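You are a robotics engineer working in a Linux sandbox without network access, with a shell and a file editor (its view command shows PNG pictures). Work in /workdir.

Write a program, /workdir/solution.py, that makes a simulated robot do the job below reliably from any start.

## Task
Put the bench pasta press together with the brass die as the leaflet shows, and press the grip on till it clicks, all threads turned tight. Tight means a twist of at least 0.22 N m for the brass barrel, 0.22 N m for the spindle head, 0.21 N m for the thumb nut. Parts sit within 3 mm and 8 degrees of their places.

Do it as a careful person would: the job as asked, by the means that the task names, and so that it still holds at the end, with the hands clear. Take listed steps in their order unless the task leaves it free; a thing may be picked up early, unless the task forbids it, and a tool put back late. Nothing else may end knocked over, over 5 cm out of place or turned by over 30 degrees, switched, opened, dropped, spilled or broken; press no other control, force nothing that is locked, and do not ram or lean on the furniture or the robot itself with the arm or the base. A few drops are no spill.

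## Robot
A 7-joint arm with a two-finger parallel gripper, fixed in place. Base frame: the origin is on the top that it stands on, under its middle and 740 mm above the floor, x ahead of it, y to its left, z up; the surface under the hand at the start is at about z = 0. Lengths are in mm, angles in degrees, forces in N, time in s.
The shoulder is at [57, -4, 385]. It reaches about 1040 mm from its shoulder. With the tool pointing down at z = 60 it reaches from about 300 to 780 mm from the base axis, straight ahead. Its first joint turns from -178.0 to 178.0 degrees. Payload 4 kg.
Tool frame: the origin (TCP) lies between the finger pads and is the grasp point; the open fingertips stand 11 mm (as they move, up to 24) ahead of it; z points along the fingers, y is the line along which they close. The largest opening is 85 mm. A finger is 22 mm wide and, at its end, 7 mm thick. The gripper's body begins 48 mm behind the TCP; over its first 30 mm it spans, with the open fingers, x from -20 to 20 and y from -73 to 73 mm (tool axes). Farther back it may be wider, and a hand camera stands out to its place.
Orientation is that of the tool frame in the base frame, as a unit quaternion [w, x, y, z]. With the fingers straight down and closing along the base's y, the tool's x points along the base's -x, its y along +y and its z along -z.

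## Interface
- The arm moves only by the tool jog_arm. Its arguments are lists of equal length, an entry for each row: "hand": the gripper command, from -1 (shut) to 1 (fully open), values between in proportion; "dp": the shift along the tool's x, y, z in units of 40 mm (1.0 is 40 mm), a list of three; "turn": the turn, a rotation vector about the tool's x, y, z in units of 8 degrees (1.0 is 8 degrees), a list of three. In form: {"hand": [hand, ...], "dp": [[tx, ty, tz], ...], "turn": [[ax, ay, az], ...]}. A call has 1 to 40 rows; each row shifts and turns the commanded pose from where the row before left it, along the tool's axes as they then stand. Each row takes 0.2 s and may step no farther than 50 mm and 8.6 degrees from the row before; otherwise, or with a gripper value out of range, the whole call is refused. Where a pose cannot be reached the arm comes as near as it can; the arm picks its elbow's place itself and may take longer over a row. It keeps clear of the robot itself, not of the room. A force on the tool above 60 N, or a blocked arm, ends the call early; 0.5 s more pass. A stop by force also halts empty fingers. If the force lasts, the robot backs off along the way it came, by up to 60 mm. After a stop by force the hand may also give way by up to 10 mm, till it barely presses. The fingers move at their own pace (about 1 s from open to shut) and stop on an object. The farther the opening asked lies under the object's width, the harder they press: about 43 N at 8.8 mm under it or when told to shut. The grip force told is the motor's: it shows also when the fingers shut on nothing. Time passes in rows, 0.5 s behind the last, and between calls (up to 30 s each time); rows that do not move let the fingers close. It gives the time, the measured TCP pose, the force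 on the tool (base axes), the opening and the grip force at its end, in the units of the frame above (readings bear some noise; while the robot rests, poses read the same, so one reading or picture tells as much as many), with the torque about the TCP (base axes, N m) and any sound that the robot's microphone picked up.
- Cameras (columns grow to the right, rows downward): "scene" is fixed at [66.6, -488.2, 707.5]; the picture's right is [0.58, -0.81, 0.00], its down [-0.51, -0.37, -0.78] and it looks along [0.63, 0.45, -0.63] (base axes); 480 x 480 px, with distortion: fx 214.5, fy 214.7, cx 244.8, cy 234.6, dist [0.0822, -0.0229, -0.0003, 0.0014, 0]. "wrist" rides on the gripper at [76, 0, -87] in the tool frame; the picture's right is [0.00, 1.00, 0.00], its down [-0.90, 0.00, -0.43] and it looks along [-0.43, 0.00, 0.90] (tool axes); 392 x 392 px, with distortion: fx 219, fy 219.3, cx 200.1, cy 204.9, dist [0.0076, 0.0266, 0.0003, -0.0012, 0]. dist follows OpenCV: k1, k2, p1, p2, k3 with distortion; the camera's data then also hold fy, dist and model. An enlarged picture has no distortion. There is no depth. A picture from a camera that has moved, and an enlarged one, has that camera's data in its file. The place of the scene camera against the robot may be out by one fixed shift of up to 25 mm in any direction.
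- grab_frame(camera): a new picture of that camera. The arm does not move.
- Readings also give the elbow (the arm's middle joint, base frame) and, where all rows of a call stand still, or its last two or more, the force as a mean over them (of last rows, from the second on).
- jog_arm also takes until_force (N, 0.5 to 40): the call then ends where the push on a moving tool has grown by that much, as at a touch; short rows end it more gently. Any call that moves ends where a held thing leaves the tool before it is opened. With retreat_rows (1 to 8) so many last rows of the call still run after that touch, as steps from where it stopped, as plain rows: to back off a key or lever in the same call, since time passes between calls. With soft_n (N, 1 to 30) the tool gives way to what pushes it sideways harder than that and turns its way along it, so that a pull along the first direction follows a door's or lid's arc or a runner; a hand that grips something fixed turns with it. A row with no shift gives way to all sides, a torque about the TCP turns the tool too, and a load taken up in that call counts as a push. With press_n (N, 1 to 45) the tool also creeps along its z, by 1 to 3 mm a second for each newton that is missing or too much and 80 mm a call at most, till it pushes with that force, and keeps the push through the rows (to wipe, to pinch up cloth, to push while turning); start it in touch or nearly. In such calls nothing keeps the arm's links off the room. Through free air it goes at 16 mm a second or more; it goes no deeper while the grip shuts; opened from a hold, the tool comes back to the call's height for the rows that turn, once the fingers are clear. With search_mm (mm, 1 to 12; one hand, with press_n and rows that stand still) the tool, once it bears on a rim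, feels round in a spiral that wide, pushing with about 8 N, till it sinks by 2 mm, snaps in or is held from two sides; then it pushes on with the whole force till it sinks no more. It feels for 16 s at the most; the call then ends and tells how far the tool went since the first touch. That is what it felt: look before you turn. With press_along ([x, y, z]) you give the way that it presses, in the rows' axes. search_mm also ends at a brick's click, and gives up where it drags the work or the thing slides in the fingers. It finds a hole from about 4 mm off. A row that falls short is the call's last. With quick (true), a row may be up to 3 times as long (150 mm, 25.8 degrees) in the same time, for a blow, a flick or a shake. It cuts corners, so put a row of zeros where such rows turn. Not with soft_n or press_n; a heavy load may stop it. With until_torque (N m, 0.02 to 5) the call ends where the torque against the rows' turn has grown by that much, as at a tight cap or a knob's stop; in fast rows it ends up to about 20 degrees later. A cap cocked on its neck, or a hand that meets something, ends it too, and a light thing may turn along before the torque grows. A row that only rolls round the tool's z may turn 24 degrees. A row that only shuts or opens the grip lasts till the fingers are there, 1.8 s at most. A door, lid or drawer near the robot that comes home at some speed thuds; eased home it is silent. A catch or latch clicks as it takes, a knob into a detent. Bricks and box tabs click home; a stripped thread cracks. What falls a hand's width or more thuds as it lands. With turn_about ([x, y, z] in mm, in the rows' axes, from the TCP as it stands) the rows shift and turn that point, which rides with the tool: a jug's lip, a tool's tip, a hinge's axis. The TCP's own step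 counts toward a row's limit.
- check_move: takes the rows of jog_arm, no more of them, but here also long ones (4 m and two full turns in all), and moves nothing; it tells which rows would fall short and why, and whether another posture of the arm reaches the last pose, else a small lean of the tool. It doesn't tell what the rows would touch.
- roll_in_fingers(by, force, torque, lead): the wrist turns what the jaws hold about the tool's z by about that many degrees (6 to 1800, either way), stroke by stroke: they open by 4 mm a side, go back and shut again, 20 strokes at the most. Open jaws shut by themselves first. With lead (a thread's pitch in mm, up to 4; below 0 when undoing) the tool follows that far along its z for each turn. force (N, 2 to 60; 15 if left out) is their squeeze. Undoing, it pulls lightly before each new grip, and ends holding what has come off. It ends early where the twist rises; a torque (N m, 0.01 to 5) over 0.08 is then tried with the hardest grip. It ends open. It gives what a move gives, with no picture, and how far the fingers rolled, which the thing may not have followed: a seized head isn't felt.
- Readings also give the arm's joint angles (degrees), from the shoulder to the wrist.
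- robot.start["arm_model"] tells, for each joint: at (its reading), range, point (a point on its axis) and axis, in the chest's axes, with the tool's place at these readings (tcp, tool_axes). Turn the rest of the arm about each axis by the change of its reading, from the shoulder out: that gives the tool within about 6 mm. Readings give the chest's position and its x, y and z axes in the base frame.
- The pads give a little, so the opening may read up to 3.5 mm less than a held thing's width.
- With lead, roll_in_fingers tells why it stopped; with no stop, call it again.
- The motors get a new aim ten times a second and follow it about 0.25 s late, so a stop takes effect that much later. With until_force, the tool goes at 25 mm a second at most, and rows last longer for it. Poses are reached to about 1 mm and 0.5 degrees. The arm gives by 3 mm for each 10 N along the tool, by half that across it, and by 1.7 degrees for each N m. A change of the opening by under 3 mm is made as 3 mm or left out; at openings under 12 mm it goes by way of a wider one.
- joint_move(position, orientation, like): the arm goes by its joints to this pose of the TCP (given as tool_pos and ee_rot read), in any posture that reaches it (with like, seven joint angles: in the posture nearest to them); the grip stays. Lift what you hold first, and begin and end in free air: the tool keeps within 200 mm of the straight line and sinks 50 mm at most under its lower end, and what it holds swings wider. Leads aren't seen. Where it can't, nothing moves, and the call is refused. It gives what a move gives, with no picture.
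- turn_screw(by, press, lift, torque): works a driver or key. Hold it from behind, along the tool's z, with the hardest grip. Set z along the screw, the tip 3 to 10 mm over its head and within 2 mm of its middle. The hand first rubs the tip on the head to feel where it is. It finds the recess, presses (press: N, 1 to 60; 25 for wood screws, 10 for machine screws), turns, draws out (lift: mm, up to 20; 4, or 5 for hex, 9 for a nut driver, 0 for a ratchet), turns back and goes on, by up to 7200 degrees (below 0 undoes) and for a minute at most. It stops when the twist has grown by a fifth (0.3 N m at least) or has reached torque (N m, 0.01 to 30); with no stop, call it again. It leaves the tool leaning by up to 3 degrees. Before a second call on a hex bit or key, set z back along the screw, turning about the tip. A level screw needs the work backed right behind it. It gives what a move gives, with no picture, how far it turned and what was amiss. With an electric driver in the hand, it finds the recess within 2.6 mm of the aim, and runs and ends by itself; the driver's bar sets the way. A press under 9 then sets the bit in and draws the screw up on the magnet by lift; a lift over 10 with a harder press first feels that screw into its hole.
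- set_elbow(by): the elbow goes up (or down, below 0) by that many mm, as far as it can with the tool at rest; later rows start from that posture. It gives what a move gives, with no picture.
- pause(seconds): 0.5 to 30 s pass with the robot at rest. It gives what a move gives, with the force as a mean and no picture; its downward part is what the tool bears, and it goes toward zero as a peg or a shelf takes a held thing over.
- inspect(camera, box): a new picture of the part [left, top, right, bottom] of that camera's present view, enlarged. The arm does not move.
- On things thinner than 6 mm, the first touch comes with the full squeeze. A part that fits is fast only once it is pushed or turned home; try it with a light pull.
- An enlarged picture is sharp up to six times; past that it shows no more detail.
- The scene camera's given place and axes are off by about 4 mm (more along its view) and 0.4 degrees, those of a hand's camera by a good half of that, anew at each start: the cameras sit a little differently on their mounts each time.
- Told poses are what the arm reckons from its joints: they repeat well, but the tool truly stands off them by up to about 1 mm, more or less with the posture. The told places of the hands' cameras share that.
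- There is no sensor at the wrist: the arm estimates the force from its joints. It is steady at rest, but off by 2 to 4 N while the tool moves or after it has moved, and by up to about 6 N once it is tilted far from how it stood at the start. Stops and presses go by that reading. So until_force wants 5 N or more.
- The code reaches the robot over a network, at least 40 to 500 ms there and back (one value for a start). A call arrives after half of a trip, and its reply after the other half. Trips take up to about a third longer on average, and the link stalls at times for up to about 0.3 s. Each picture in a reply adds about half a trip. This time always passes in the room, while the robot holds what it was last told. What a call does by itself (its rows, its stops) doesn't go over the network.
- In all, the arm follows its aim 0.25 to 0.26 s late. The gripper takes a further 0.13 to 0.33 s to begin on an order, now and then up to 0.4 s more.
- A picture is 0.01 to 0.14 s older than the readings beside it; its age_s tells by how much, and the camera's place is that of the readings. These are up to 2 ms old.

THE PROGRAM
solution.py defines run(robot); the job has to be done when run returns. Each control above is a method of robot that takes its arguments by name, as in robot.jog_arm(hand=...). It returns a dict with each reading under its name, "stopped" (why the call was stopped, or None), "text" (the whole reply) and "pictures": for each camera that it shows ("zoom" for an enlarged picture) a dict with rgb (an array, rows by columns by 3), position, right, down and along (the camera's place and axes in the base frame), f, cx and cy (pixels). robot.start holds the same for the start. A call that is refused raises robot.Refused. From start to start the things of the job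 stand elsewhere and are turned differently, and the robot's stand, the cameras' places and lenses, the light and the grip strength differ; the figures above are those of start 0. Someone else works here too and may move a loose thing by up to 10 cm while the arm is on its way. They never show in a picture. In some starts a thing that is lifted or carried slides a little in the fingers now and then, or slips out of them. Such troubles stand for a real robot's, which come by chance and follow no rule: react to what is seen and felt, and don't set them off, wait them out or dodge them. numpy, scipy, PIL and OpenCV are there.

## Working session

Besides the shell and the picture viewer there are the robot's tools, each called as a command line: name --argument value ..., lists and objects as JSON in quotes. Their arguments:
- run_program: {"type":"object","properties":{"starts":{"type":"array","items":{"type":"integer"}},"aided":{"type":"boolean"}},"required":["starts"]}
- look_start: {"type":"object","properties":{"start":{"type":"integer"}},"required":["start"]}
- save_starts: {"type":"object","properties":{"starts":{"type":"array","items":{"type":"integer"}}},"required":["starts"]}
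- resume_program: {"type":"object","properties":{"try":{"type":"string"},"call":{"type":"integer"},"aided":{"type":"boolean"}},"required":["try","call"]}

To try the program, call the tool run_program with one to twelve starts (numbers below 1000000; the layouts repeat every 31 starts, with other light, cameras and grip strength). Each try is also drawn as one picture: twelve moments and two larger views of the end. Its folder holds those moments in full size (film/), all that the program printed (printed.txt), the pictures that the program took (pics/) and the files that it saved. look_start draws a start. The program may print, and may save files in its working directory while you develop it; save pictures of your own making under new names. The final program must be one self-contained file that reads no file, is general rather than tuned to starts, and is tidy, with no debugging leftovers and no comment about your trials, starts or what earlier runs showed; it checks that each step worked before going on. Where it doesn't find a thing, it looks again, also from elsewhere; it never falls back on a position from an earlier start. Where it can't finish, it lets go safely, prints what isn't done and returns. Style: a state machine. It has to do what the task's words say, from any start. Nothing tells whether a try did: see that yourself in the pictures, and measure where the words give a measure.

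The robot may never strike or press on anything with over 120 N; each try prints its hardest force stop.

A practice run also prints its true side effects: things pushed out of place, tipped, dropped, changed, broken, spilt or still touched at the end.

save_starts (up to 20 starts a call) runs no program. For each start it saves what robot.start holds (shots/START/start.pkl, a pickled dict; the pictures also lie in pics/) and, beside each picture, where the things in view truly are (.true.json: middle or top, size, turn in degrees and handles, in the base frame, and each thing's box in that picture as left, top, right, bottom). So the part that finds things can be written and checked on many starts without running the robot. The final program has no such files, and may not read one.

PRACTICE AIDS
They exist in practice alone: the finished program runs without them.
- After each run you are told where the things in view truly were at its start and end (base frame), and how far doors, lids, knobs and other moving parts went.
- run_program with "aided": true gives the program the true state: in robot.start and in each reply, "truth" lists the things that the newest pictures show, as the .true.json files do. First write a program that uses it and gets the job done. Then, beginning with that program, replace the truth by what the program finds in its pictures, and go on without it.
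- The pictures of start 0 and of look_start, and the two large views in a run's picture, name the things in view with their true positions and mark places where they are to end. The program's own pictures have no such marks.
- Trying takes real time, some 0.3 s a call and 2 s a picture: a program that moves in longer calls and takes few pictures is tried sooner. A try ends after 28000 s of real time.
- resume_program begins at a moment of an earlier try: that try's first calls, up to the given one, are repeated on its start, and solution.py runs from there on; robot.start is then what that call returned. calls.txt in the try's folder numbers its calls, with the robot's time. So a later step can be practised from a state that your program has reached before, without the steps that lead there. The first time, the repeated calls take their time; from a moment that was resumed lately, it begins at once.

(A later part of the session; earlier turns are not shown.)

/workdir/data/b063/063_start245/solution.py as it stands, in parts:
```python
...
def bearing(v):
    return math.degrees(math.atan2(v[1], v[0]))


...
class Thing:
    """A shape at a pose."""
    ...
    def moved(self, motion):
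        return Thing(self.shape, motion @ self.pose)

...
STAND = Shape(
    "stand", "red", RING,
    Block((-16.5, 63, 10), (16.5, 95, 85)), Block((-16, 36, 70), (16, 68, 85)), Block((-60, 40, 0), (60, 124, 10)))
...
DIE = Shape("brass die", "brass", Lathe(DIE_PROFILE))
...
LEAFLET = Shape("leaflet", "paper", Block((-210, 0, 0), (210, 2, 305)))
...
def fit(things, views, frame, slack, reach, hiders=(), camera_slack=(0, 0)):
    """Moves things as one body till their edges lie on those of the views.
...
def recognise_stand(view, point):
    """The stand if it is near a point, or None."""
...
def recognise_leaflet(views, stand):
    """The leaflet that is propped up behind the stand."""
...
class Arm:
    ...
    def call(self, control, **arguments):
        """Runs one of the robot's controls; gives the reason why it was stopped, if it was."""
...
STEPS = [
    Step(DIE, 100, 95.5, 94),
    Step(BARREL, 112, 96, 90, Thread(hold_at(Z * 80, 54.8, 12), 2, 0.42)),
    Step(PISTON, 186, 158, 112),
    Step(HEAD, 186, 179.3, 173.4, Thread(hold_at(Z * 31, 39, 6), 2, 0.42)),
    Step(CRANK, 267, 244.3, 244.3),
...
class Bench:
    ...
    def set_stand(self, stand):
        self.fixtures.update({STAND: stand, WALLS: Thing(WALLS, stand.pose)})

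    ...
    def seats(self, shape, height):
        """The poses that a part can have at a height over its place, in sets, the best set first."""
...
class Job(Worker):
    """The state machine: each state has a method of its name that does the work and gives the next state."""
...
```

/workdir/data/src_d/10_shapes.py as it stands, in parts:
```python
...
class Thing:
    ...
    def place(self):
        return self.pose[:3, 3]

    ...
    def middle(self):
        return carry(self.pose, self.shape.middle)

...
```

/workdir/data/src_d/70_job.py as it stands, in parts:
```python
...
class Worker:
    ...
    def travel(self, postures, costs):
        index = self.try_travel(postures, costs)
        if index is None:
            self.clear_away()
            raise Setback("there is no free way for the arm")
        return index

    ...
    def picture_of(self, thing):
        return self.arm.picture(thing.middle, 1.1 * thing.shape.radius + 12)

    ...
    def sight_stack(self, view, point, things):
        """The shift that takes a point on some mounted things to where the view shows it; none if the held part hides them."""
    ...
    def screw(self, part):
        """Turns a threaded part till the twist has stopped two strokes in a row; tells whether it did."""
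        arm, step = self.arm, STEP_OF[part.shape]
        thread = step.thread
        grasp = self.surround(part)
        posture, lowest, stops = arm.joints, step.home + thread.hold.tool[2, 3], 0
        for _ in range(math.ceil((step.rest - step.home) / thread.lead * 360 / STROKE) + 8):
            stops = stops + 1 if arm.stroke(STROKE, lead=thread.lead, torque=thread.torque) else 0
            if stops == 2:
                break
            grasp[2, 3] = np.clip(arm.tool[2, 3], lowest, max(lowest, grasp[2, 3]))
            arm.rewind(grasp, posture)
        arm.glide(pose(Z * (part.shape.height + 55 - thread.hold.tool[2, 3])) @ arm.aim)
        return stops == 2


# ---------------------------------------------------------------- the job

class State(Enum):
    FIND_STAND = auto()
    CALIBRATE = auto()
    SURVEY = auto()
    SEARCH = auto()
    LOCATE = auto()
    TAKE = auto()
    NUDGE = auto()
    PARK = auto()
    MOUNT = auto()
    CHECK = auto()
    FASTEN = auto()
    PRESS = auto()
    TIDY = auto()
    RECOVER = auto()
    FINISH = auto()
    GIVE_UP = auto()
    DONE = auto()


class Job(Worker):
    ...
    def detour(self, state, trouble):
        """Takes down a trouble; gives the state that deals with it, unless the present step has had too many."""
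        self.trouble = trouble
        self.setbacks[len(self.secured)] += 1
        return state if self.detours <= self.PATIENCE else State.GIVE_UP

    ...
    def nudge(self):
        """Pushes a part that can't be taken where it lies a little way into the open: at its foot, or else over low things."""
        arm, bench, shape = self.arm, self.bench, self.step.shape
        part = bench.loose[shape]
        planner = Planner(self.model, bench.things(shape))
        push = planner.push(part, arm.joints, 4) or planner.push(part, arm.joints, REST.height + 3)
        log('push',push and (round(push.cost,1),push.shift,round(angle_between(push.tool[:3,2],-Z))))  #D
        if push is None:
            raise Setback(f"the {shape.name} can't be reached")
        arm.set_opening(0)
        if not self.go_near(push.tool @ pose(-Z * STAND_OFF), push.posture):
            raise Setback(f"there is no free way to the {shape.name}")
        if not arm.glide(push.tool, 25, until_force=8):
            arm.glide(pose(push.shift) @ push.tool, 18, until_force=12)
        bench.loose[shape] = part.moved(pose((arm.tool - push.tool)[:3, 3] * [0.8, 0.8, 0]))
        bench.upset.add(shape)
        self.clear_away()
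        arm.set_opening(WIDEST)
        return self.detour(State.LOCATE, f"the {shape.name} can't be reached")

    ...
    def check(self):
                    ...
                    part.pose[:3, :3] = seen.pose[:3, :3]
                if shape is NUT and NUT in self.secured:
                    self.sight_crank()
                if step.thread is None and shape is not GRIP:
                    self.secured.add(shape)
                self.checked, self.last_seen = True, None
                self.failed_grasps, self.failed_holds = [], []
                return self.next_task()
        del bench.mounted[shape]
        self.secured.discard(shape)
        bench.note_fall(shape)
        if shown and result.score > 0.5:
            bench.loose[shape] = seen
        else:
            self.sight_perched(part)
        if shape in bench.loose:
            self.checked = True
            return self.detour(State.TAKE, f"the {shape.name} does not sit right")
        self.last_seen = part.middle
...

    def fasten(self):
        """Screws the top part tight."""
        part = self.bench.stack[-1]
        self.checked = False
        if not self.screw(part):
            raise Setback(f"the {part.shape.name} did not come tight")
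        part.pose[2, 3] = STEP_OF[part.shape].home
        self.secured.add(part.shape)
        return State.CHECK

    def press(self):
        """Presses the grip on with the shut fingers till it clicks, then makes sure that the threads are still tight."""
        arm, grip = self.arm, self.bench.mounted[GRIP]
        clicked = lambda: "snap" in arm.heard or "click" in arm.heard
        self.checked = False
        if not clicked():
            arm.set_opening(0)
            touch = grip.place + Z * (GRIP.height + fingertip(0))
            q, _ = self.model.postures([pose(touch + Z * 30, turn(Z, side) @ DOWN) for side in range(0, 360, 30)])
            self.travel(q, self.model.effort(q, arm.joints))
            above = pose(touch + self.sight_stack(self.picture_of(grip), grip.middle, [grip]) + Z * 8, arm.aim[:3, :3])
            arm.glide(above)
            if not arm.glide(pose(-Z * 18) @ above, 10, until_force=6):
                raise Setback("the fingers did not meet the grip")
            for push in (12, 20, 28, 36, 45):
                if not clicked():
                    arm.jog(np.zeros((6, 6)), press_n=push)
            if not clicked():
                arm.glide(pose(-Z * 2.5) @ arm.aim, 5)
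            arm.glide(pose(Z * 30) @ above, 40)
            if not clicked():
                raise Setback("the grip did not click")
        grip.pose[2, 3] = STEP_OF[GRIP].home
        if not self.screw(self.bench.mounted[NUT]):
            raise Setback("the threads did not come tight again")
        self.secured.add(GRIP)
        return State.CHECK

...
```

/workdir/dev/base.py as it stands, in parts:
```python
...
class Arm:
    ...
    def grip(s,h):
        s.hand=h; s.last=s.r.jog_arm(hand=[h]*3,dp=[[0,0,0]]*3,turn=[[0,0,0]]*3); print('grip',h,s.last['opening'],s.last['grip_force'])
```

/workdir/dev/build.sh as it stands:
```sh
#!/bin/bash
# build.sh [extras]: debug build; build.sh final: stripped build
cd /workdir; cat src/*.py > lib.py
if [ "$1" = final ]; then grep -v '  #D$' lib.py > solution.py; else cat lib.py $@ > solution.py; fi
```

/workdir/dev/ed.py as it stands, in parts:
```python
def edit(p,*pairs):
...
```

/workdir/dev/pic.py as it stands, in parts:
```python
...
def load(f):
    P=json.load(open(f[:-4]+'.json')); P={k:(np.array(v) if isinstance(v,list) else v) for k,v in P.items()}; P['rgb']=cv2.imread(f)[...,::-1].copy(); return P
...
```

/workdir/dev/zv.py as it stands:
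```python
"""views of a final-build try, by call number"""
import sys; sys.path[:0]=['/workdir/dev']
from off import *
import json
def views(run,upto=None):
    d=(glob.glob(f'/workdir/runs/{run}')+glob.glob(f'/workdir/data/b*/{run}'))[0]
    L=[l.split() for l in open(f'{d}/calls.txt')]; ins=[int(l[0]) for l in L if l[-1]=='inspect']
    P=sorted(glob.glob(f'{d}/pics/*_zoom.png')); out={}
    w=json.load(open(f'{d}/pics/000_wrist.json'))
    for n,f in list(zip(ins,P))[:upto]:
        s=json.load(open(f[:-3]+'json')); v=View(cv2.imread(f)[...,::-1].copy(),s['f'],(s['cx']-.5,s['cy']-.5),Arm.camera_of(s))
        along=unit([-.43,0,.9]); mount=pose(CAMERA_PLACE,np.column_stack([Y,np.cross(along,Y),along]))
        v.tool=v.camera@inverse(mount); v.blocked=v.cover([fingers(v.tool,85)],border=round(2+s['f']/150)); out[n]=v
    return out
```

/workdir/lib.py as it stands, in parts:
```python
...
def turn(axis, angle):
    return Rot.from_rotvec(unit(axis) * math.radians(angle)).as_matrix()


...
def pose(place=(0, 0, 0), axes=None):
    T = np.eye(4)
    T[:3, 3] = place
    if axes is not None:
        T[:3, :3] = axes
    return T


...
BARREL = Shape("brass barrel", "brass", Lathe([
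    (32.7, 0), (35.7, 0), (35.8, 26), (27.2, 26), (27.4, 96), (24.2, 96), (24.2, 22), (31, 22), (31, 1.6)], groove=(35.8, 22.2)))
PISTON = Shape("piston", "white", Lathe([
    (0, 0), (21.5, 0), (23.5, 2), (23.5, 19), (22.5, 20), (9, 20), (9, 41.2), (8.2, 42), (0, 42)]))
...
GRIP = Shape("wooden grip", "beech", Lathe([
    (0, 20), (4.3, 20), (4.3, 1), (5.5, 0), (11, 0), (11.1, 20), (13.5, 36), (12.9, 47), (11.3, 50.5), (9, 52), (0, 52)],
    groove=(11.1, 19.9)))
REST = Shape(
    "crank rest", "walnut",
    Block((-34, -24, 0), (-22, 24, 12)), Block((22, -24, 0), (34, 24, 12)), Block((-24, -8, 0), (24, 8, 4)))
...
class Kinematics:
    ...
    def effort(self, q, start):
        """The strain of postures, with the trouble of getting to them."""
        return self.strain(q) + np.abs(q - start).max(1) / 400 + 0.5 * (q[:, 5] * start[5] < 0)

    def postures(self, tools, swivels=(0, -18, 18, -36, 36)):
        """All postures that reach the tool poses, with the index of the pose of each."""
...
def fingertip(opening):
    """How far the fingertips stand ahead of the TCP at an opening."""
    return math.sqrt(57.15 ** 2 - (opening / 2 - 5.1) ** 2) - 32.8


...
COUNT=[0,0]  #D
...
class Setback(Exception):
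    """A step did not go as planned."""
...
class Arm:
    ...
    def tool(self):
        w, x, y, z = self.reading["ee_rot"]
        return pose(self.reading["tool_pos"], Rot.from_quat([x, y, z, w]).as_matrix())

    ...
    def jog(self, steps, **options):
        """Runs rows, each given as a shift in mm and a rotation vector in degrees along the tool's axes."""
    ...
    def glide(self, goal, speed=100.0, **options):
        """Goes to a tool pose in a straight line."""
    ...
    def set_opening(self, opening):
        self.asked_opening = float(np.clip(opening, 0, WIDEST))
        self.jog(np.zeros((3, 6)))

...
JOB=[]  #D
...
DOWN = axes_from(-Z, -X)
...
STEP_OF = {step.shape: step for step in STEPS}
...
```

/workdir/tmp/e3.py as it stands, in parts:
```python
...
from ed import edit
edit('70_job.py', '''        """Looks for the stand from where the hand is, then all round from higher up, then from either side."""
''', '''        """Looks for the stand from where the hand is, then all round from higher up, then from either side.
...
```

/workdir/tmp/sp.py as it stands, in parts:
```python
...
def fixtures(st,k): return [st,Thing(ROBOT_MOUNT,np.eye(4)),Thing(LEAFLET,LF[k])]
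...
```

View /workdir/tmp/m.png

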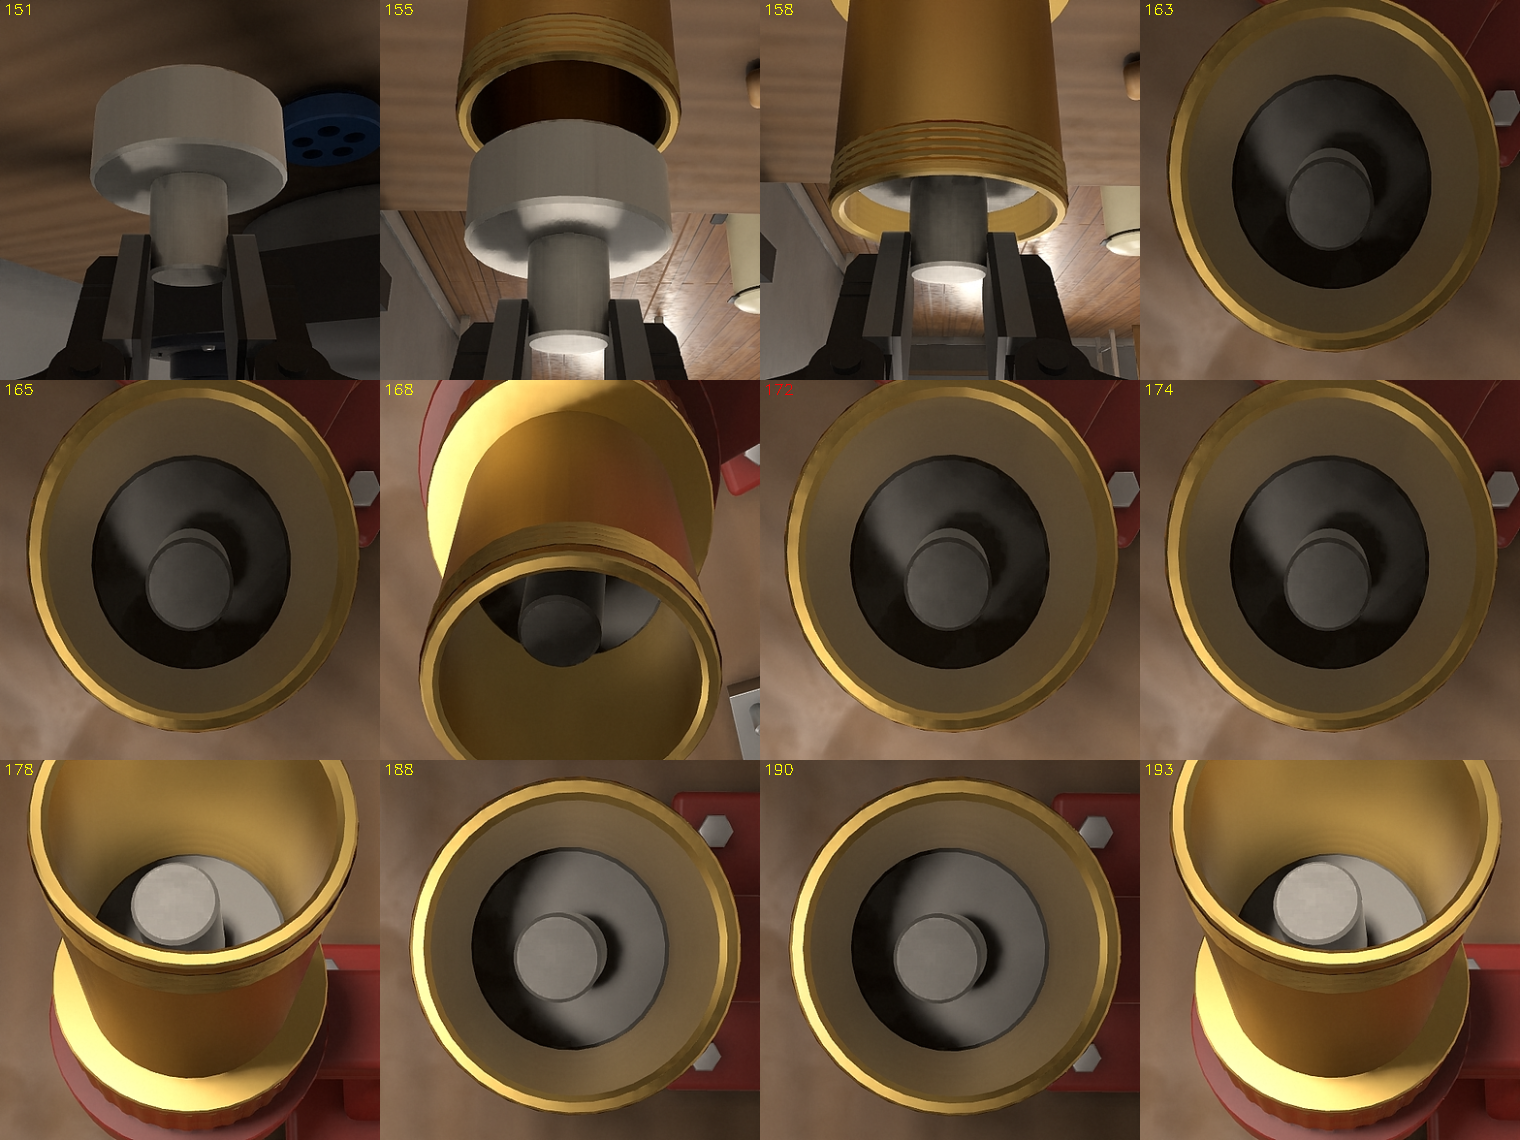

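```bash
cd /workdir; grep -n "def fingers" -A22 src/*.py | cut -c1-170; grep -n "def fingertip" -A6 src/*.py | cut -c1-170; sed -n 1,75p src/45_space.py
```

```text
src/45_space.py:35:def fingers(tool, opening):
src/45_space.py-36-    """The hand as it stands in its own camera's way."""
src/45_space.py-37-    y, tip = opening / 2, fingertip(opening)
src/45_space.py-38-    knuckle, elbow = np.array([y + 7.6, tip - 47.2]), np.array([57 + opening / 14, -64 - opening / 3.5])
src/45_space.py-39-    solids = [Block((-20, -32, -100), (20, 32, -50))]
src/45_space.py-40-    for side in (-1, 1):
src/45_space.py-41-        solids += [Block((-11, side * y, tip - PAD_LENGTH), (11, side * (y + 7), tip)),
src/45_space.py-42-                   Block((-8, side * (y + 2), tip - 45), (8, side * (y + 14), tip - 6)),
src/45_space.py-43-                   Link(knuckle * [side, 1], (side * 12.7, -80), 19.5, 6.5),
src/45_space.py-44-                   Link(knuckle * [side, 1], (knuckle + [18, -2]) * [side, 1], 15, 8),
src/45_space.py-45-                   Link((knuckle + [18, -2]) * [side, 1], elbow * [side, 1], 15, 8)]
src/45_space.py-46-    return Thing(Shape("fingers", "black", *solids), tool)
src/45_space.py-47-
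src/45_space.py-48-
src/45_space.py-49-def clearance(centres, radii, things, within=30.0):
src/45_space.py-50-    """For each set of balls, the least room to some things, counted up to `within`."""
src/45_space.py-51-    room = np.full(len(centres), within)
src/45_space.py-52-    for thing in things:
src/45_space.py-53-        room = np.minimum(room, (thing.distance(centres, within + radii) - radii).min(1))
src/45_space.py-54-    return room
src/45_space.py-55-
src/45_space.py-56-
src/45_space.py-57-def place_balls(tools, balls):
src/45_space.py:10:def fingertip(opening):
src/45_space.py-11-    """How far the fingertips stand ahead of the TCP at an opening."""
src/45_space.py-12-    return math.sqrt(57.15 ** 2 - (opening / 2 - 5.1) ** 2) - 32.8
src/45_space.py-13-
src/45_space.py-14-
src/45_space.py-15-@cache
src/45_space.py-16-def hand_balls(opening):
# ---------------------------------------------------------------- the room that the arm needs

WIDEST = 85.0
PAD_LENGTH = 37.5
PAD_WIDTH = 22.0
LIMB_RADIUS = 55.0
CAMERA_PLACE = np.array([76.0, 0.0, -87.0])


def fingertip(opening):
    """How far the fingertips stand ahead of the TCP at an opening."""
    return math.sqrt(57.15 ** 2 - (opening / 2 - 5.1) ** 2) - 32.8


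@cache
def hand_balls(opening):
    """Balls (x, y, z, radius) that fill out the hand and its cameras, in the tool frame."""
    y, tip = opening / 2, fingertip(opening)
    elbow = (57 + opening / 14, -64 - opening / 3.5)
    fourfold = [((x, y + 3.5, tip - 3), (x, y + 3.5, tip - 34), 3.5) for x in (2.7, 8)] + [
        ((2, y + 8, tip - 11), (2, y + 8, tip - 40), 6),
        ((9, y + 7.6, tip - 43), (9, y + 25, tip - 49), 7),
        ((8, y + 25, tip - 49), (8, *elbow), 7.5),
        ((13, y + 6, tip - 55), (13, 12.7, -80), 7.5),
        ((6, 10, -62), (6, 28, -84), 15)]
    rods = [(np.multiply(a, m), np.multiply(b, m), r) for a, b, r in fourfold
            for m in ((1, 1, 1), (1, -1, 1), (-1, 1, 1), (-1, -1, 1))]
    rods += [((0, 0, -128), (0, 0, -240), 41), ((0, 0, -250), (0, 0, -310), 50),
             ((-25, 0, -112), (25, 0, -112), 16), ((-42, -7, -95), (-42, 7, -95), 16), ((-42, 0, -110), (-42, 0, -112), 19),
             ((78, -10, -99), (78, 10, -99), 21), ((50, 0, -115), (52, 0, -115), 14), ((58, -32, -152), (58, 32, -152), 21)]
    return np.vstack([np.column_stack([np.linspace(a, b, n), np.full(n, r)]) for a, b, r in rods
                      for n in [math.ceil(math.dist(a, b) / max(1.1 * r, 8)) + 1]])


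def fingers(tool, opening):
    """The hand as it stands in its own camera's way."""
    y, tip = opening / 2, fingertip(opening)
    knuckle, elbow = np.array([y + 7.6, tip - 47.2]), np.array([57 + opening / 14, -64 - opening / 3.5])
    solids = [Block((-20, -32, -100), (20, 32, -50))]
    for side in (-1, 1):
        solids += [Block((-11, side * y, tip - PAD_LENGTH), (11, side * (y + 7), tip)),
                   Block((-8, side * (y + 2), tip - 45), (8, side * (y + 14), tip - 6)),
                   Link(knuckle * [side, 1], (side * 12.7, -80), 19.5, 6.5),
                   Link(knuckle * [side, 1], (knuckle + [18, -2]) * [side, 1], 15, 8),
                   Link((knuckle + [18, -2]) * [side, 1], elbow * [side, 1], 15, 8)]
    return Thing(Shape("fingers", "black", *solids), tool)


def clearance(centres, radii, things, within=30.0):
    """For each set of balls, the least room to some things, counted up to `within`."""
    room = np.full(len(centres), within)
    for thing in things:
        room = np.minimum(room, (thing.distance(centres, within + radii) - radii).min(1))
    return room


def place_balls(tools, balls):
    return balls[:, :3] @ tools[:, :3, :3].transpose(0, 2, 1) + tools[:, None, :3, 3]


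def hand_room(tools, opening, things, table=True):
    """For each tool pose, the hand's least room to some things and to the table."""
    balls = hand_balls(opening)
    centres = place_balls(np.reshape(tools, (-1, 4, 4)), balls)
    room = clearance(centres, balls[:, 3], things)
    leeway = np.where(balls[:, 3] < 6.5, 1.5, -3.0)
    return np.minimum(room, (centres[..., 2] - balls[:, 3] + leeway).min(1)) if table else room


def limb_centres(model, q):
    """For each posture, the centres of balls that fill out the elbow and the forearm."""
    joints = model.forward(q)[2]
    return np.stack([joints[:, a] + s * (joints[:, b] - joints[:, a])
                     for a, b, shares in ((1, 3, (0.5, 0.75)), (3, 5, np.linspace(0, 1, 7))) for s in shares], 1)
```

```bash
cd /workdir; cat dev/dry.py; cat dev/t_perch.py; cat dev/ed.py; cat dev/keep.sh
```

```text
"""kinematic dry run with perfect perception"""
import sys; sys.path[:0]=['/workdir/dev']
from off import *
import types, builtins
OK=lambda: Fit(np.eye(4),np.eye(4),1.,1000.)
lib.note=lambda *a:None; lib.checkpoint=lambda *a:None; lib.print=lambda *a:None
lib.refine=lambda t,v,h:(t,OK()); lib.fit=lambda *a,**k:OK(); lib.recognise=lambda *a:None; lib.recognise_rest=lambda *a:None
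def mbp(p,*a): return p,OK()
lib.shows_white=lambda *a:True; mbp.tries=0; lib.measure_between_pads=mbp; lib.measure_mounted=lambda p,v,h:(p,OK())
EV=[]
def lg(*a):
    if a[0]=='=====': EV.append(a[1][:3].lower())
    if a[0]=='SETBACK': EV.append('!'+str(a[1]))
    if a[0]=='push': EV.append(f'<{a[1] and (a[1][0],a[1][2])}>')
    if a[0]=='plan': EV.append(f'[{a[1][0]}{a[2]}/{a[8]}/{a[10]}]')
lib.log=lg
class Dry(Job):
    def __init__(s,k):
        super().__init__(Fake(pickle.load(open(f'/workdir/shots/{k}/start.pkl','rb')))); a=s.arm; s.calibrated=True; s.PATIENCE=5
        a.picture=lambda *x:types.SimpleNamespace(eye=carry(a.tool,CAMERA_PLACE),n=0)
        def call(control,**k):
            if control=='joint_move':
                q=np.array(k['like']); r=s.router().rooms(np.linspace(a.joints,q,30)); 
                if r.min()<min(r[0].min(),r[-1].min(),3)-2.5: EV.append(f'!!graze{r.min():.0f}')
                setq(s,q)
            if control=='roll_in_fingers': return 'twist'
            if control=='jog_arm':
                if s.held and k.get('until_force')==18:
                    r=min(s.router().rooms(s.model.polish(a.joints[None],(a.aim@pose(np.array(k['dp'][0])*40*n))[None,:3,3],a.aim[None,:3,:3])[0])[0,1:1+len(s.bench.things())].min() for n in range(1,len(k['dp'])+1))
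                    if r<-2.5: EV.append(f'!!lift{r:.0f}')
                T=a.aim; q=a.joints
                for dp,tn in zip(k['dp'],k['turn']):
                    T=T@twist(np.r_[np.array(dp)*40,np.array(tn)*8]); q2,good=s.model.polish(q[None],T[None,:3,3],T[None,:3,:3],5)
                    if not good[0] or s.model.margin(q2).min()<0: EV.append('!!short'); break
                    q=q2[0]
                keep=a.aim; setq(s,q); a.aim=keep
                if arm_room(s.model,q[None],s.bench.things())[0]<0: EV.append('!!arm')
                w=(k['hand'][0]+1)*42.5
                a.reading['opening']=s.held_width if abs(s.held_width-12-w)<.01 or (s.held_width<12 and w==0) else w
                if k.get('press_n',0)>11: a.heard+='snap'
                if k.get('until_force')==6: return 'touch'
        a.call=call
    def sweep(s,found,*a): found.update({sh:1 for sh in s.bench.loose})
    def sight_square(s,v): pass
    def seek_rest(s,v,p): pass
    def park(s):
        sh=s.held.shape; r=super().park(); t=s.bench.loose[sh]
        if sh is CRANK and t.axis[2]>.3: s.bench.loose[sh]=Thing(sh,pose(t.middle*[1,1,0],turn(Z,bearing(t.pose[:3,0])))@resting(sh))
        EV.append('>%d'%angle_between(t.axis,Z)); return r
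    def go(s,until=None):
        EV.clear(); st=s.next_task()
        while st is not State.DONE:
            if until and until in s.secured: return True
            EV.append(st.name[:3].lower())
            if st is State.GIVE_UP: s.give_up(); return False
            try: st=getattr(s,st.name.lower())()
            except Setback as e: EV.append('!'+str(e)); st=s.detour(State.RECOVER,str(e))
        return True
W=pickle.load(open('/workdir/data/worlds.pkl','rb'))
def world(k,n=0):
    j=Dry(k); b=j.bench; w={SH[x]:Thing(SH[x],p.copy()) for x,p in W[k].items()}
    b.set_stand(w.pop(STAND)); b.fixtures.update({s:w.pop(s) for s in (LEAFLET,REST) if s in w}); b.loose=w
    for st in STEPS[:n]:
        sh=st.shape; del b.loose[sh]; b.mounted[sh]=Thing(sh,b.seats(sh,st.home)[0][0]); b.mounted[sh].pose[:3,:3]=b.stand.pose[:3,:3]; j.secured.add(sh)
    if n:
        q=j.model.postures(pose(b.stand.place+Z*400,axes_from(-Z,b.stand.place)))[0]; setq(j,q[np.argmin(j.model.strain(q))])
    return j
def put(j,sh,lie,rng,near,far=130):
    for _ in range(500):
        c=near+heading(rng.uniform(0,360))*rng.uniform(0,far)
        t=Thing(sh,pose(c*[1,1,0],turn(Z,rng.uniform(0,360)))@resting(sh,*lie[:2]))
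        if clearance(carry(t.pose,sh.corners)[None],0.,j.bench.things(sh))[0]>2 and j.bench.on_table(t.middle): break
    j.bench.loose[sh]=t; j.bench.upset.add(sh); return t
short=lambda: ' '.join(k for k,_ in __import__('itertools').groupby(e for e in EV if e not in('loc','tak','che','fas','rec','mou','pre','fin','par','nud')))
if __name__=='__main__':
    mode,half=sys.argv[1],int(sys.argv[2])
    if mode=='all':
        for k in list(W)[half::2]:
            t=time.time(); j=world(k); ok=j.go(); builtins.print(k,ok,short(),round(time.time()-t),flush=True)
    else:
        rng=np.random.default_rng(half)
        for n,st in enumerate(STEPS):
            if mode!='drop' and mode not in st.shape.name: continue
            for lie in LIES[st.shape]:
                for rep in range(int(sys.argv[3])):
                    k=list(W)[rng.integers(len(W))]; t0=time.time(); j=world(k,n)
                    t=put(j,st.shape,lie,rng,j.bench.stand.place if rep%2 else j.bench.loose[st.shape].middle)
                    ok=j.go(st.shape); builtins.print(st.shape.name,lie[:2],k,carry(inverse(j.bench.stand.pose),t.middle)[:2].round(),'OK' if ok else 'FAIL',short()[:230],round(time.time()-t0),flush=True)


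import zlib
DROPS = 2
class Clumsy(Job):
    PATIENCE = 8
    def __init__(self, robot):
        super().__init__(robot)
        self.dropped = Counter(); self.rng = np.random.default_rng(zlib.crc32(robot.start['pictures']['wrist']['rgb'].tobytes()))
    def truth(self, shape):
        t = getattr(SEEN[-1], 'truth', {}).get(shape.name)
        return t and (t['centre'], 'tilt', t['tilt'])
    def take(self):
        p = self.bench.loose[self.step.shape]
        log('TRUE', p.shape.name, self.truth(p.shape), 'est', p.middle, round(angle_between(p.axis, Z)))
        return super().take()
    def mount(self):
        shape = self.held.shape
        if self.dropped[shape] >= DROPS: return super().mount()
        step, rng = self.step, self.rng; rise = step.entry + HOVER - step.rest
        reach = self.bring_over(self.bench.seats(shape, step.rest), rise)
        if reach is None: return super().mount()
        self.dropped[shape] += 1
        size = {DIE: 12, BARREL: 10, PISTON: 10, HEAD: 10, CRANK: 4, NUT: 4, GRIP: 3}[shape]
        tool = self.arm.aim; part = self.held.moved(tool)
        motion = pose(heading(rng.uniform(0, 360)) * rng.uniform(0.25, 1) * size + Z * 4) @ about(part.place, turn(heading(rng.uniform(0, 360)), rng.uniform(0, 12)))
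        self.arm.glide(motion @ tool, 25, until_force=8)
        if rng.random() < 0.6: self.arm.glide(pose(-Z * 14) @ self.arm.aim, 15, until_force=6)
        log('DROP', shape.name, self.in_hand.middle, round(angle_between(self.in_hand.axis, Z)))
        self.arm.set_opening(self.held_width + 8)
        self.setbacks[len(self.secured)] = 0
        raise Setback('DROP')
def run(robot):
    global print
    import builtins; say = builtins.print; print = lambda *a, **k: say(*a, **k) if k or isinstance(a[0], str) else None
    Clumsy(robot).run()
def edit(p,*pairs):
    p='/workdir/src/'+p; s=open(p).read()
    for a,b in zip(pairs[::2],pairs[1::2]):
        if isinstance(a,tuple):
            i=s.index(a[0]); j=s.index(a[1],i); s=s[:i]+b+s[j:]
        else:
            assert s.count(a)==1,(s.count(a),a); s=s.replace(a,b)
    open(p,'w').write(s)
#!/bin/bash
# keep.sh NNN
cd /workdir; for d in runs/$1_*; do n=$(basename $d); mkdir -p data/b$1/$n; cp -r $d/dbg $d/log.txt $d/printed.txt $d/calls.txt $d/film.png data/b$1/$n/ 2>/dev/null; done
```

```bash
cd /workdir; grep -n "def push" -A32 src/60_plan.py; cat dev/off.py; ls shots | tr '\n' ' '; sed -n 1,30p data/b063/063_start245/calls.txt
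```

```text
250:    def push(self, thing, start, height):
251-        """The best Push with the shut fingertips at a height that moves a thing towards open room and easy reach, or None."""
252-        skin, options = carry(thing.pose, thing.shape.corners), []
253-        axes = np.array([turn(Z, side) @ turn(Y, lean) @ turn(Z, roll) @ DOWN for lean in (0, 20, 40, 55, 68)
254-                         for side in range(0, 360 if lean else 90, 30) for roll in range(0, 360, 90)])
255-        headroom = lambda shift: clearance(skin[:, None] + Z * 75 + shift, 0.0, self.things, 50.0).mean()
256-        balls = hand_balls(0)
257-        tools = np.array([pose(-R[:, 2] * fingertip(0), R) for R in axes])
258-        tools[:, 2, 3] += height - (place_balls(tools, balls)[..., 2] - balls[:, 3])[:, balls[:, 3] < 6.5].min(1)
259-        for way, far in ((heading(side), far) for side in range(0, 360, 20) for far in PUSHES):
260-            rooms = clearance(skin + np.linspace(0, far, 5)[:, None, None] * way, 0.0, self.things, 70.0)
261-            gain = (rooms[-1] - rooms[0]) / 20 + (headroom(far * way) - headroom(0)) / 10
262-            gain += (unhandiness(thing.middle) - unhandiness(thing.middle + far * way)) / 30
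263-            if rooms.min() < min(rooms[0], 3) - 1 or gain < 0.1:
264-                continue
265-            behind = pose(thing.middle * [1, 1, 0] + way * (((skin - thing.middle) @ way).min() - 16)) @ tools
266-            shift = way * (far + 10)
267-            for motion in (pose(), pose(-Z * STAND_OFF / 2), pose(-Z * STAND_OFF)):
268-                behind = behind[hand_room(behind @ motion, 0, [thing, *self.things]) > 2.5]
269-            for share in (0.3, 0.6, 1):
270-                behind = behind[hand_room(pose(shift * share) @ behind, 0, self.things) > 2.5]
271-            q, index = self.model.postures(behind)
272-            if len(q):
273-                end, good = self.model.polish(q, behind[index, :3, 3] + shift, behind[index, :3, :3])
274-                good &= (self.model.margin(end).min(1) > 4) & (self_room(self.model, q) > 30)
275-                good &= np.minimum(arm_room(self.model, q, self.things), arm_room(self.model, end, self.things)) > 15
276-                costs = self.model.effort(q, start) + lean_cost(behind[index]) - gain
277-                options += [Push(behind[index[k]], q[k], shift, costs[k]) for k in np.flatnonzero(good)]
278-        return min(options, key=lambda push: push.cost, default=None)
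279-
280-
281-def viewpoints(point, distance, slant):
282-    """Tool poses whose camera sees a point clear of the fingers, with how far each is from the distance and slant asked."""
import sys,glob,pickle,time; sys.path[:0]=['/workdir','/workdir/dev']
import lib
from lib import *
lib.log=lambda *a:None
np.set_printoptions(precision=1,suppress=True,linewidth=200)
SH={s.name:s for s in vars(lib).values() if isinstance(s,Shape)}
def dbg(run): return (glob.glob(f'/workdir/data/b*/{run}/dbg')+glob.glob(f'/workdir/runs/{run}/dbg'))[0]
class Fake:
    Refused=RuntimeError
    def __init__(s,start): s.start=start
def ck(run,n,state='*'):
    d=dbg(run); first=pickle.load(open(d+'/000_ck_FIND_STAND.pkl','rb')); c=pickle.load(open(glob.glob(f'{d}/{n:03d}_ck_{state}.pkl')[0],'rb'))
    j=Job(Fake(first['start'])); a=j.arm; b=j.bench
    for k in ('fixtures','mounted','loose'): setattr(b,k,{SH[s]:Thing(SH[s],p) for s,p in c[k].items()})
    b.upset={SH[s] for s in c['upset']}; j.secured={SH[s] for s in c['secured']}
    j.held=c['held'] and Thing(SH[c['held'][0]],c['held'][1])
    for k,v in c["job"].items(): setattr(j,k,v)
    for k,v in c['arm'].items(): setattr(a,k,v)
    setq(j,c['joints'],a.asked_opening if not j.held else j.held_width); return j
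def setq(j,q,opening=None):
    a=j.arm; T=j.model.tools(np.array([q],float))[0]; x,y,z,w=Rot.from_matrix(T[:3,:3]).as_quat()
    a.reading=dict(a.reading); a.reading.update({'joint angles':list(q),'tool_pos':list(T[:3,3]),'ee_rot':[w,x,y,z]}); a.aim=T
    if opening is not None: a.reading['opening']=opening
def shot(f):
    d=pickle.load(open(f,'rb')); rgb=cv2.imdecode(d['png'],1); v=View(rgb,d['focal'],d['centre'],d['camera']); v.blocked=np.unpackbits(d['blocked'])[:rgb.shape[0]*rgb.shape[1]].reshape(rgb.shape[:2]).copy()
    v.tool=d['tool']; v.opening=d['opening']; d['view']=v
    for k in ('things','world'): d[k]=[Thing(SH[s],p) for s,p in d[k]]
    if d['held']: d['width']=d['held'][2]; d['held']=Thing(SH[d['held'][0]],d['held'][1])
    return d
def draw(v,things,s=1,sp=5,text=None,hiders=()):
    im=(255*(v.rgb[...,::-1]/255.)**.8).astype('u1'); im[v.blocked>0]//=2
    im=cv2.resize(im,None,fx=s,fy=s,interpolation=cv2.INTER_CUBIC)
    if things:
        _,px,_=v.trace(things,sp/v.scale(things[-1].middle),hiders)
        for p in ((px+.5)*s-.5): cv2.circle(im,tuple(np.round(p*8).astype(int).tolist()),6,(0,255,0),-1,cv2.LINE_AA,3)
    if text: cv2.putText(im,text,(3,14),0,.45,(0,255,255),1)
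    return im
def sheet(ims,cols,f='/workdir/tmp/m.png'):
    ims=list(ims); ims+=[ims[0]*0]*(-len(ims)%cols); cv2.imwrite(f,np.vstack([np.hstack(ims[k:k+cols]) for k in range(0,len(ims),cols)]))
0 1 10 11 12 13 14 15 16 17 18 19 2 20 21 22 23 24 25 26 27 28 29 3 30 4 5 6 7 8 9 1 0.2 s inspect
2 4.0 s joint_move
3 4.3 s inspect
4 4.8 s inspect
5 8.5 s joint_move
6 8.7 s inspect
7 10.4 s joint_move
8 10.6 s inspect
9 19.2 s joint_move
10 19.5 s inspect
11 23.3 s joint_move
12 23.6 s inspect
13 30.6 s joint_move
14 30.8 s inspect
15 43.8 s joint_move
16 44.0 s inspect
17 58.0 s joint_move
18 58.3 s inspect
19 59.0 s inspect
20 59.5 s inspect
21 60.8 s inspect
22 62.0 s inspect
23 63.1 s inspect
24 64.6 s inspect
25 65.8 s inspect
26 67.2 s inspect
27 68.0 s inspect
28 68.7 s inspect
29 70.6 s inspect
30 71.4 s inspect
```

save_starts --starts '[245]'

```text
shots/245: start.pkl, pics/000_scene.true.json, pics/000_wrist.true.json
```

```bash
cd /workdir; cat > tmp/e1.py <<'EOF'
import sys; sys.path[:0]=['/workdir/dev']
from ed import edit
edit('70_job.py',
'''        return stops == 2

''','''        return stops == 2

    def press_down(self, part, depth, done):
        """Presses the shut fingers on a top that is within some depth of a part's own, harder and harder till that is done."""
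        arm = self.arm
        arm.set_opening(0)
        touch = part.place + Z * (part.shape.height + fingertip(0))
        q, _ = self.model.postures([pose(touch + Z * 30, turn(Z, side) @ DOWN) for side in range(0, 360, 30)])
        self.travel(q, self.model.effort(q, arm.joints))
        above = pose(touch + self.sight_stack(self.picture_of(part), part.middle, [part]) + Z * 8, arm.aim[:3, :3])
        arm.glide(above)
        if arm.glide(pose(-Z * (8 + depth)) @ above, 10, until_force=6):
            for push in (12, 20, 28, 36, 45):
                if not done():
                    arm.jog(np.zeros((6, 6)), press_n=push)
            if not done():
                arm.glide(pose(-Z * 2.5) @ arm.aim, 5)
        arm.glide(pose(Z * 30) @ above, 40)

''',
('''            arm.set_opening(0)
            touch = grip.place''','''        grip.pose[2, 3] = STEP_OF[GRIP].home'''),
'''            self.press_down(grip, 10, clicked)
        if not clicked():
            raise Setback("the grip did not click")
''',
'''    FASTEN = auto()
''','''    UNJAM = auto()
    FASTEN = auto()
''',
'''        del bench.mounted[shape]
        self.secured.discard(shape)
''','''        if shown and shape is PISTON and seen.place[2] < step.entry - PISTON.height:
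            return self.detour(State.UNJAM, "the piston has jammed in the barrel")
        del bench.mounted[shape]
        self.secured.discard(shape)
''',
'''    def fasten(self):
''','''    def unjam(self):
        """Pushes a piston that has stuck askew in the barrel down onto the die."""
        step = STEP_OF[PISTON]
        stem = step.home + PISTON.height
        self.press_down(self.bench.mounted[BARREL], step.entry - stem + 2, lambda: self.arm.tool[2, 3] < stem + fingertip(0) + 1)
        return State.CHECK

    def fasten(self):
''',
'''        push = planner.push(part, arm.joints, 4) or planner.push(part, arm.joints, REST.height + 3)
''','''        push = part.middle[2] < 70 and (planner.push(part, arm.joints, 4) or planner.push(part, arm.joints, REST.height + 3))
''',
'''        if push is None:
''','''        if not push:
''')
EOF
python tmp/e1.py; grep -n "def height\|self.height" src/10_shapes.py; cat shots/245/pics/000_scene.true.json | head -c 2500; python dev/seq.py 063_start245 1 18 5 250
```

```text
126:        self.height = self.corners[:, 2].max()
{"time_s": 0.0, "things": [{"name": "brass die", "centre": [153.0, 304.0, 9.0], "size": [53.0, 53.0, 18.0], "yaw": 19.0, "tilt": 0, "foot_top_z": [0.0, 18.0], "box": [231, 261, 241, 269]}, {"name": "piston", "centre": [18.0, 345.0, 21.0], "size": [47.0, 47.0, 42.0], "yaw": -2.0, "tilt": 0, "foot_top_z": [0.0, 42.0], "box": [210, 252, 218, 259]}, {"name": "crank arm", "centre": [498.0, 311.0, 14.0], "size": [116.0, 24.0, 28.0], "yaw": 171.0, "tilt": 0, "foot_top_z": [0.0, 28.0], "box": [290, 268, 315, 279]}, {"name": "brass barrel", "centre": [329.0, 186.0, 33.0], "size": [72.0, 72.0, 96.0], "yaw": -78.0, "tilt": 97, "foot_top_z": [-9.0, 75.0], "box": [258, 268, 274, 293]}, {"name": "spindle head", "centre":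 [647.0, 232.0, 19.0], "size": [65.0, 65.0, 92.0], "yaw": -143.0, "tilt": 111, "foot_top_z": [-38.0, 76.0], "box": [327, 280, 351, 296]}, {"name": "thumb nut", "centre": [563.0, 251.0, 10.0], "size": [28.0, 28.0, 19.0], "yaw": 7.0, "tilt": 0, "foot_top_z": [0.0, 19.0], "box": [314, 280, 321, 286]}, {"name": "wooden grip", "centre": [438.0, 106.0, 13.0], "size": [27.0, 27.0, 52.0], "yaw": 20.0, "tilt": 86, "foot_top_z": [-2.0, 28.0], "box": [282, 297, 296, 305]}, {"name": "crank rest", "centre": [492.0, 215.0, 6.0], "size": [68.0, 48.0, 12.0], "yaw": 0.0, "tilt": 0, "foot_top_z": [0.0, 12.0], "box": [294, 282, 309, 292]}, {"name": "leaflet", "centre": [302.0, 593.0, 133.0], "size": [420.0, 193.0, 265.0], "yaw": 3.0, "tilt": 0, "foot_top_z": [0.0, 265.0], "box": [235, 198, 310, 254]}]}
```

```bash
cd /workdir; cat > tmp/cal245.py <<'EOF'
import sys; sys.path[:0]=['/workdir/dev']
from zv import *
V=views('063_start245',12)
st=recognise_stand(V[6],np.array([291,299,50.]))
r=fit([st],[V[n] for n in (8,10,12,14,16)],pose(st.place+Z*90),[8,8,0,0,0,3],5,camera_slack=(3,.4))
st=st.moved(r.motion); print(r.score,st.place,bearing(st.pose[:3,0]),r.camera[:3,3])
v=V[18]; v.camera=v.camera@r.camera
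lf=recognise_leaflet([v],st); print(lf.middle)
pickle.dump(dict(stand=st.pose,leaflet=lf.pose,mount=r.camera),open('/workdir/data/cal245.pkl','wb'))
EOF
cat > dev/t_jam.py <<'EOF'


def run(robot):
    c = pickle.load(open('/workdir/data/cal245.pkl', 'rb'))
    robot.start = pickle.load(open('/workdir/shots/245/start.pkl', 'rb'))
    j = Job(robot); JOB[:] = [j]; a, b = j.arm, j.bench; COUNT[0] = 160
    a.call('pause', seconds=.5); a.aim = a.tool; a.asked_opening = a.opening; a.mount_error = c['mount']
    b.set_stand(Thing(STAND, c['stand'])); b.fixtures[LEAFLET] = Thing(LEAFLET, c['leaflet']); j.calibrated = True
    for st in STEPS[:3]:
        b.mounted[st.shape] = Thing(st.shape, b.seats(st.shape, st.home)[0][0])
    j.secured = {DIE, BARREL}; j.checked = False
    j.find_stand = j.next_task
    j.run()
EOF
dev/build.sh dev/t_jam.py; python tmp/cal245.py
```

```text
0.7272040876339728 [290.4 299.3  -0. ] -0.26581664952897105 [-0.4 -1.5 -2.1]
[305.1 571.5 133.9]
```

resume_program --try "063_start245" --call 160

```text
start 245: the program ran to its end; ended at 1357 s after 285 calls; force stops 0; side effects: none; picture: runs/065_start245/film.png
truly, at the start (base frame, mm): brass die middle [153.0, 304.0, 9.0], turned 19.0 degrees; piston middle [18.0, 345.0, 21.0], turned -2.0 degrees; crank arm middle [498.0, 311.0, 14.0], turned 171.0 degrees; brass barrel middle [329.0, 186.0, 33.0], turned -78.0 degrees; spindle head middle [647.0, 232.0, 19.0], turned -143.0 degrees; thumb nut middle [563.0, 251.0, 10.0], turned 7.0 degrees; wooden grip middle [438.0, 106.0, 13.0], turned 20.0 degrees; crank rest middle [492.0, 215.0, 6.0], turned 0.0 degrees; leaflet middle [302.0, 593.0, 133.0], turned 3.0 degrees
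truly, at the end (base frame, mm): crank arm middle [325.0, 323.0, 258.0], turned 34.0 degrees; brass barrel middle [290.0, 300.0, 138.0], turned 133.0 degrees; spindle head middle [290.0, 300.0, 220.0], turned -55.0 degrees; thumb nut middle [290.0, 300.0, 264.0], turned -19.0 degrees; wooden grip middle [363.0, 349.0, 280.0], turned -62.0 degrees; leaflet middle [302.0, 593.0, 133.0], turned 3.0 degrees
The press is together: its threads are tight and the grip has clicked on.
```

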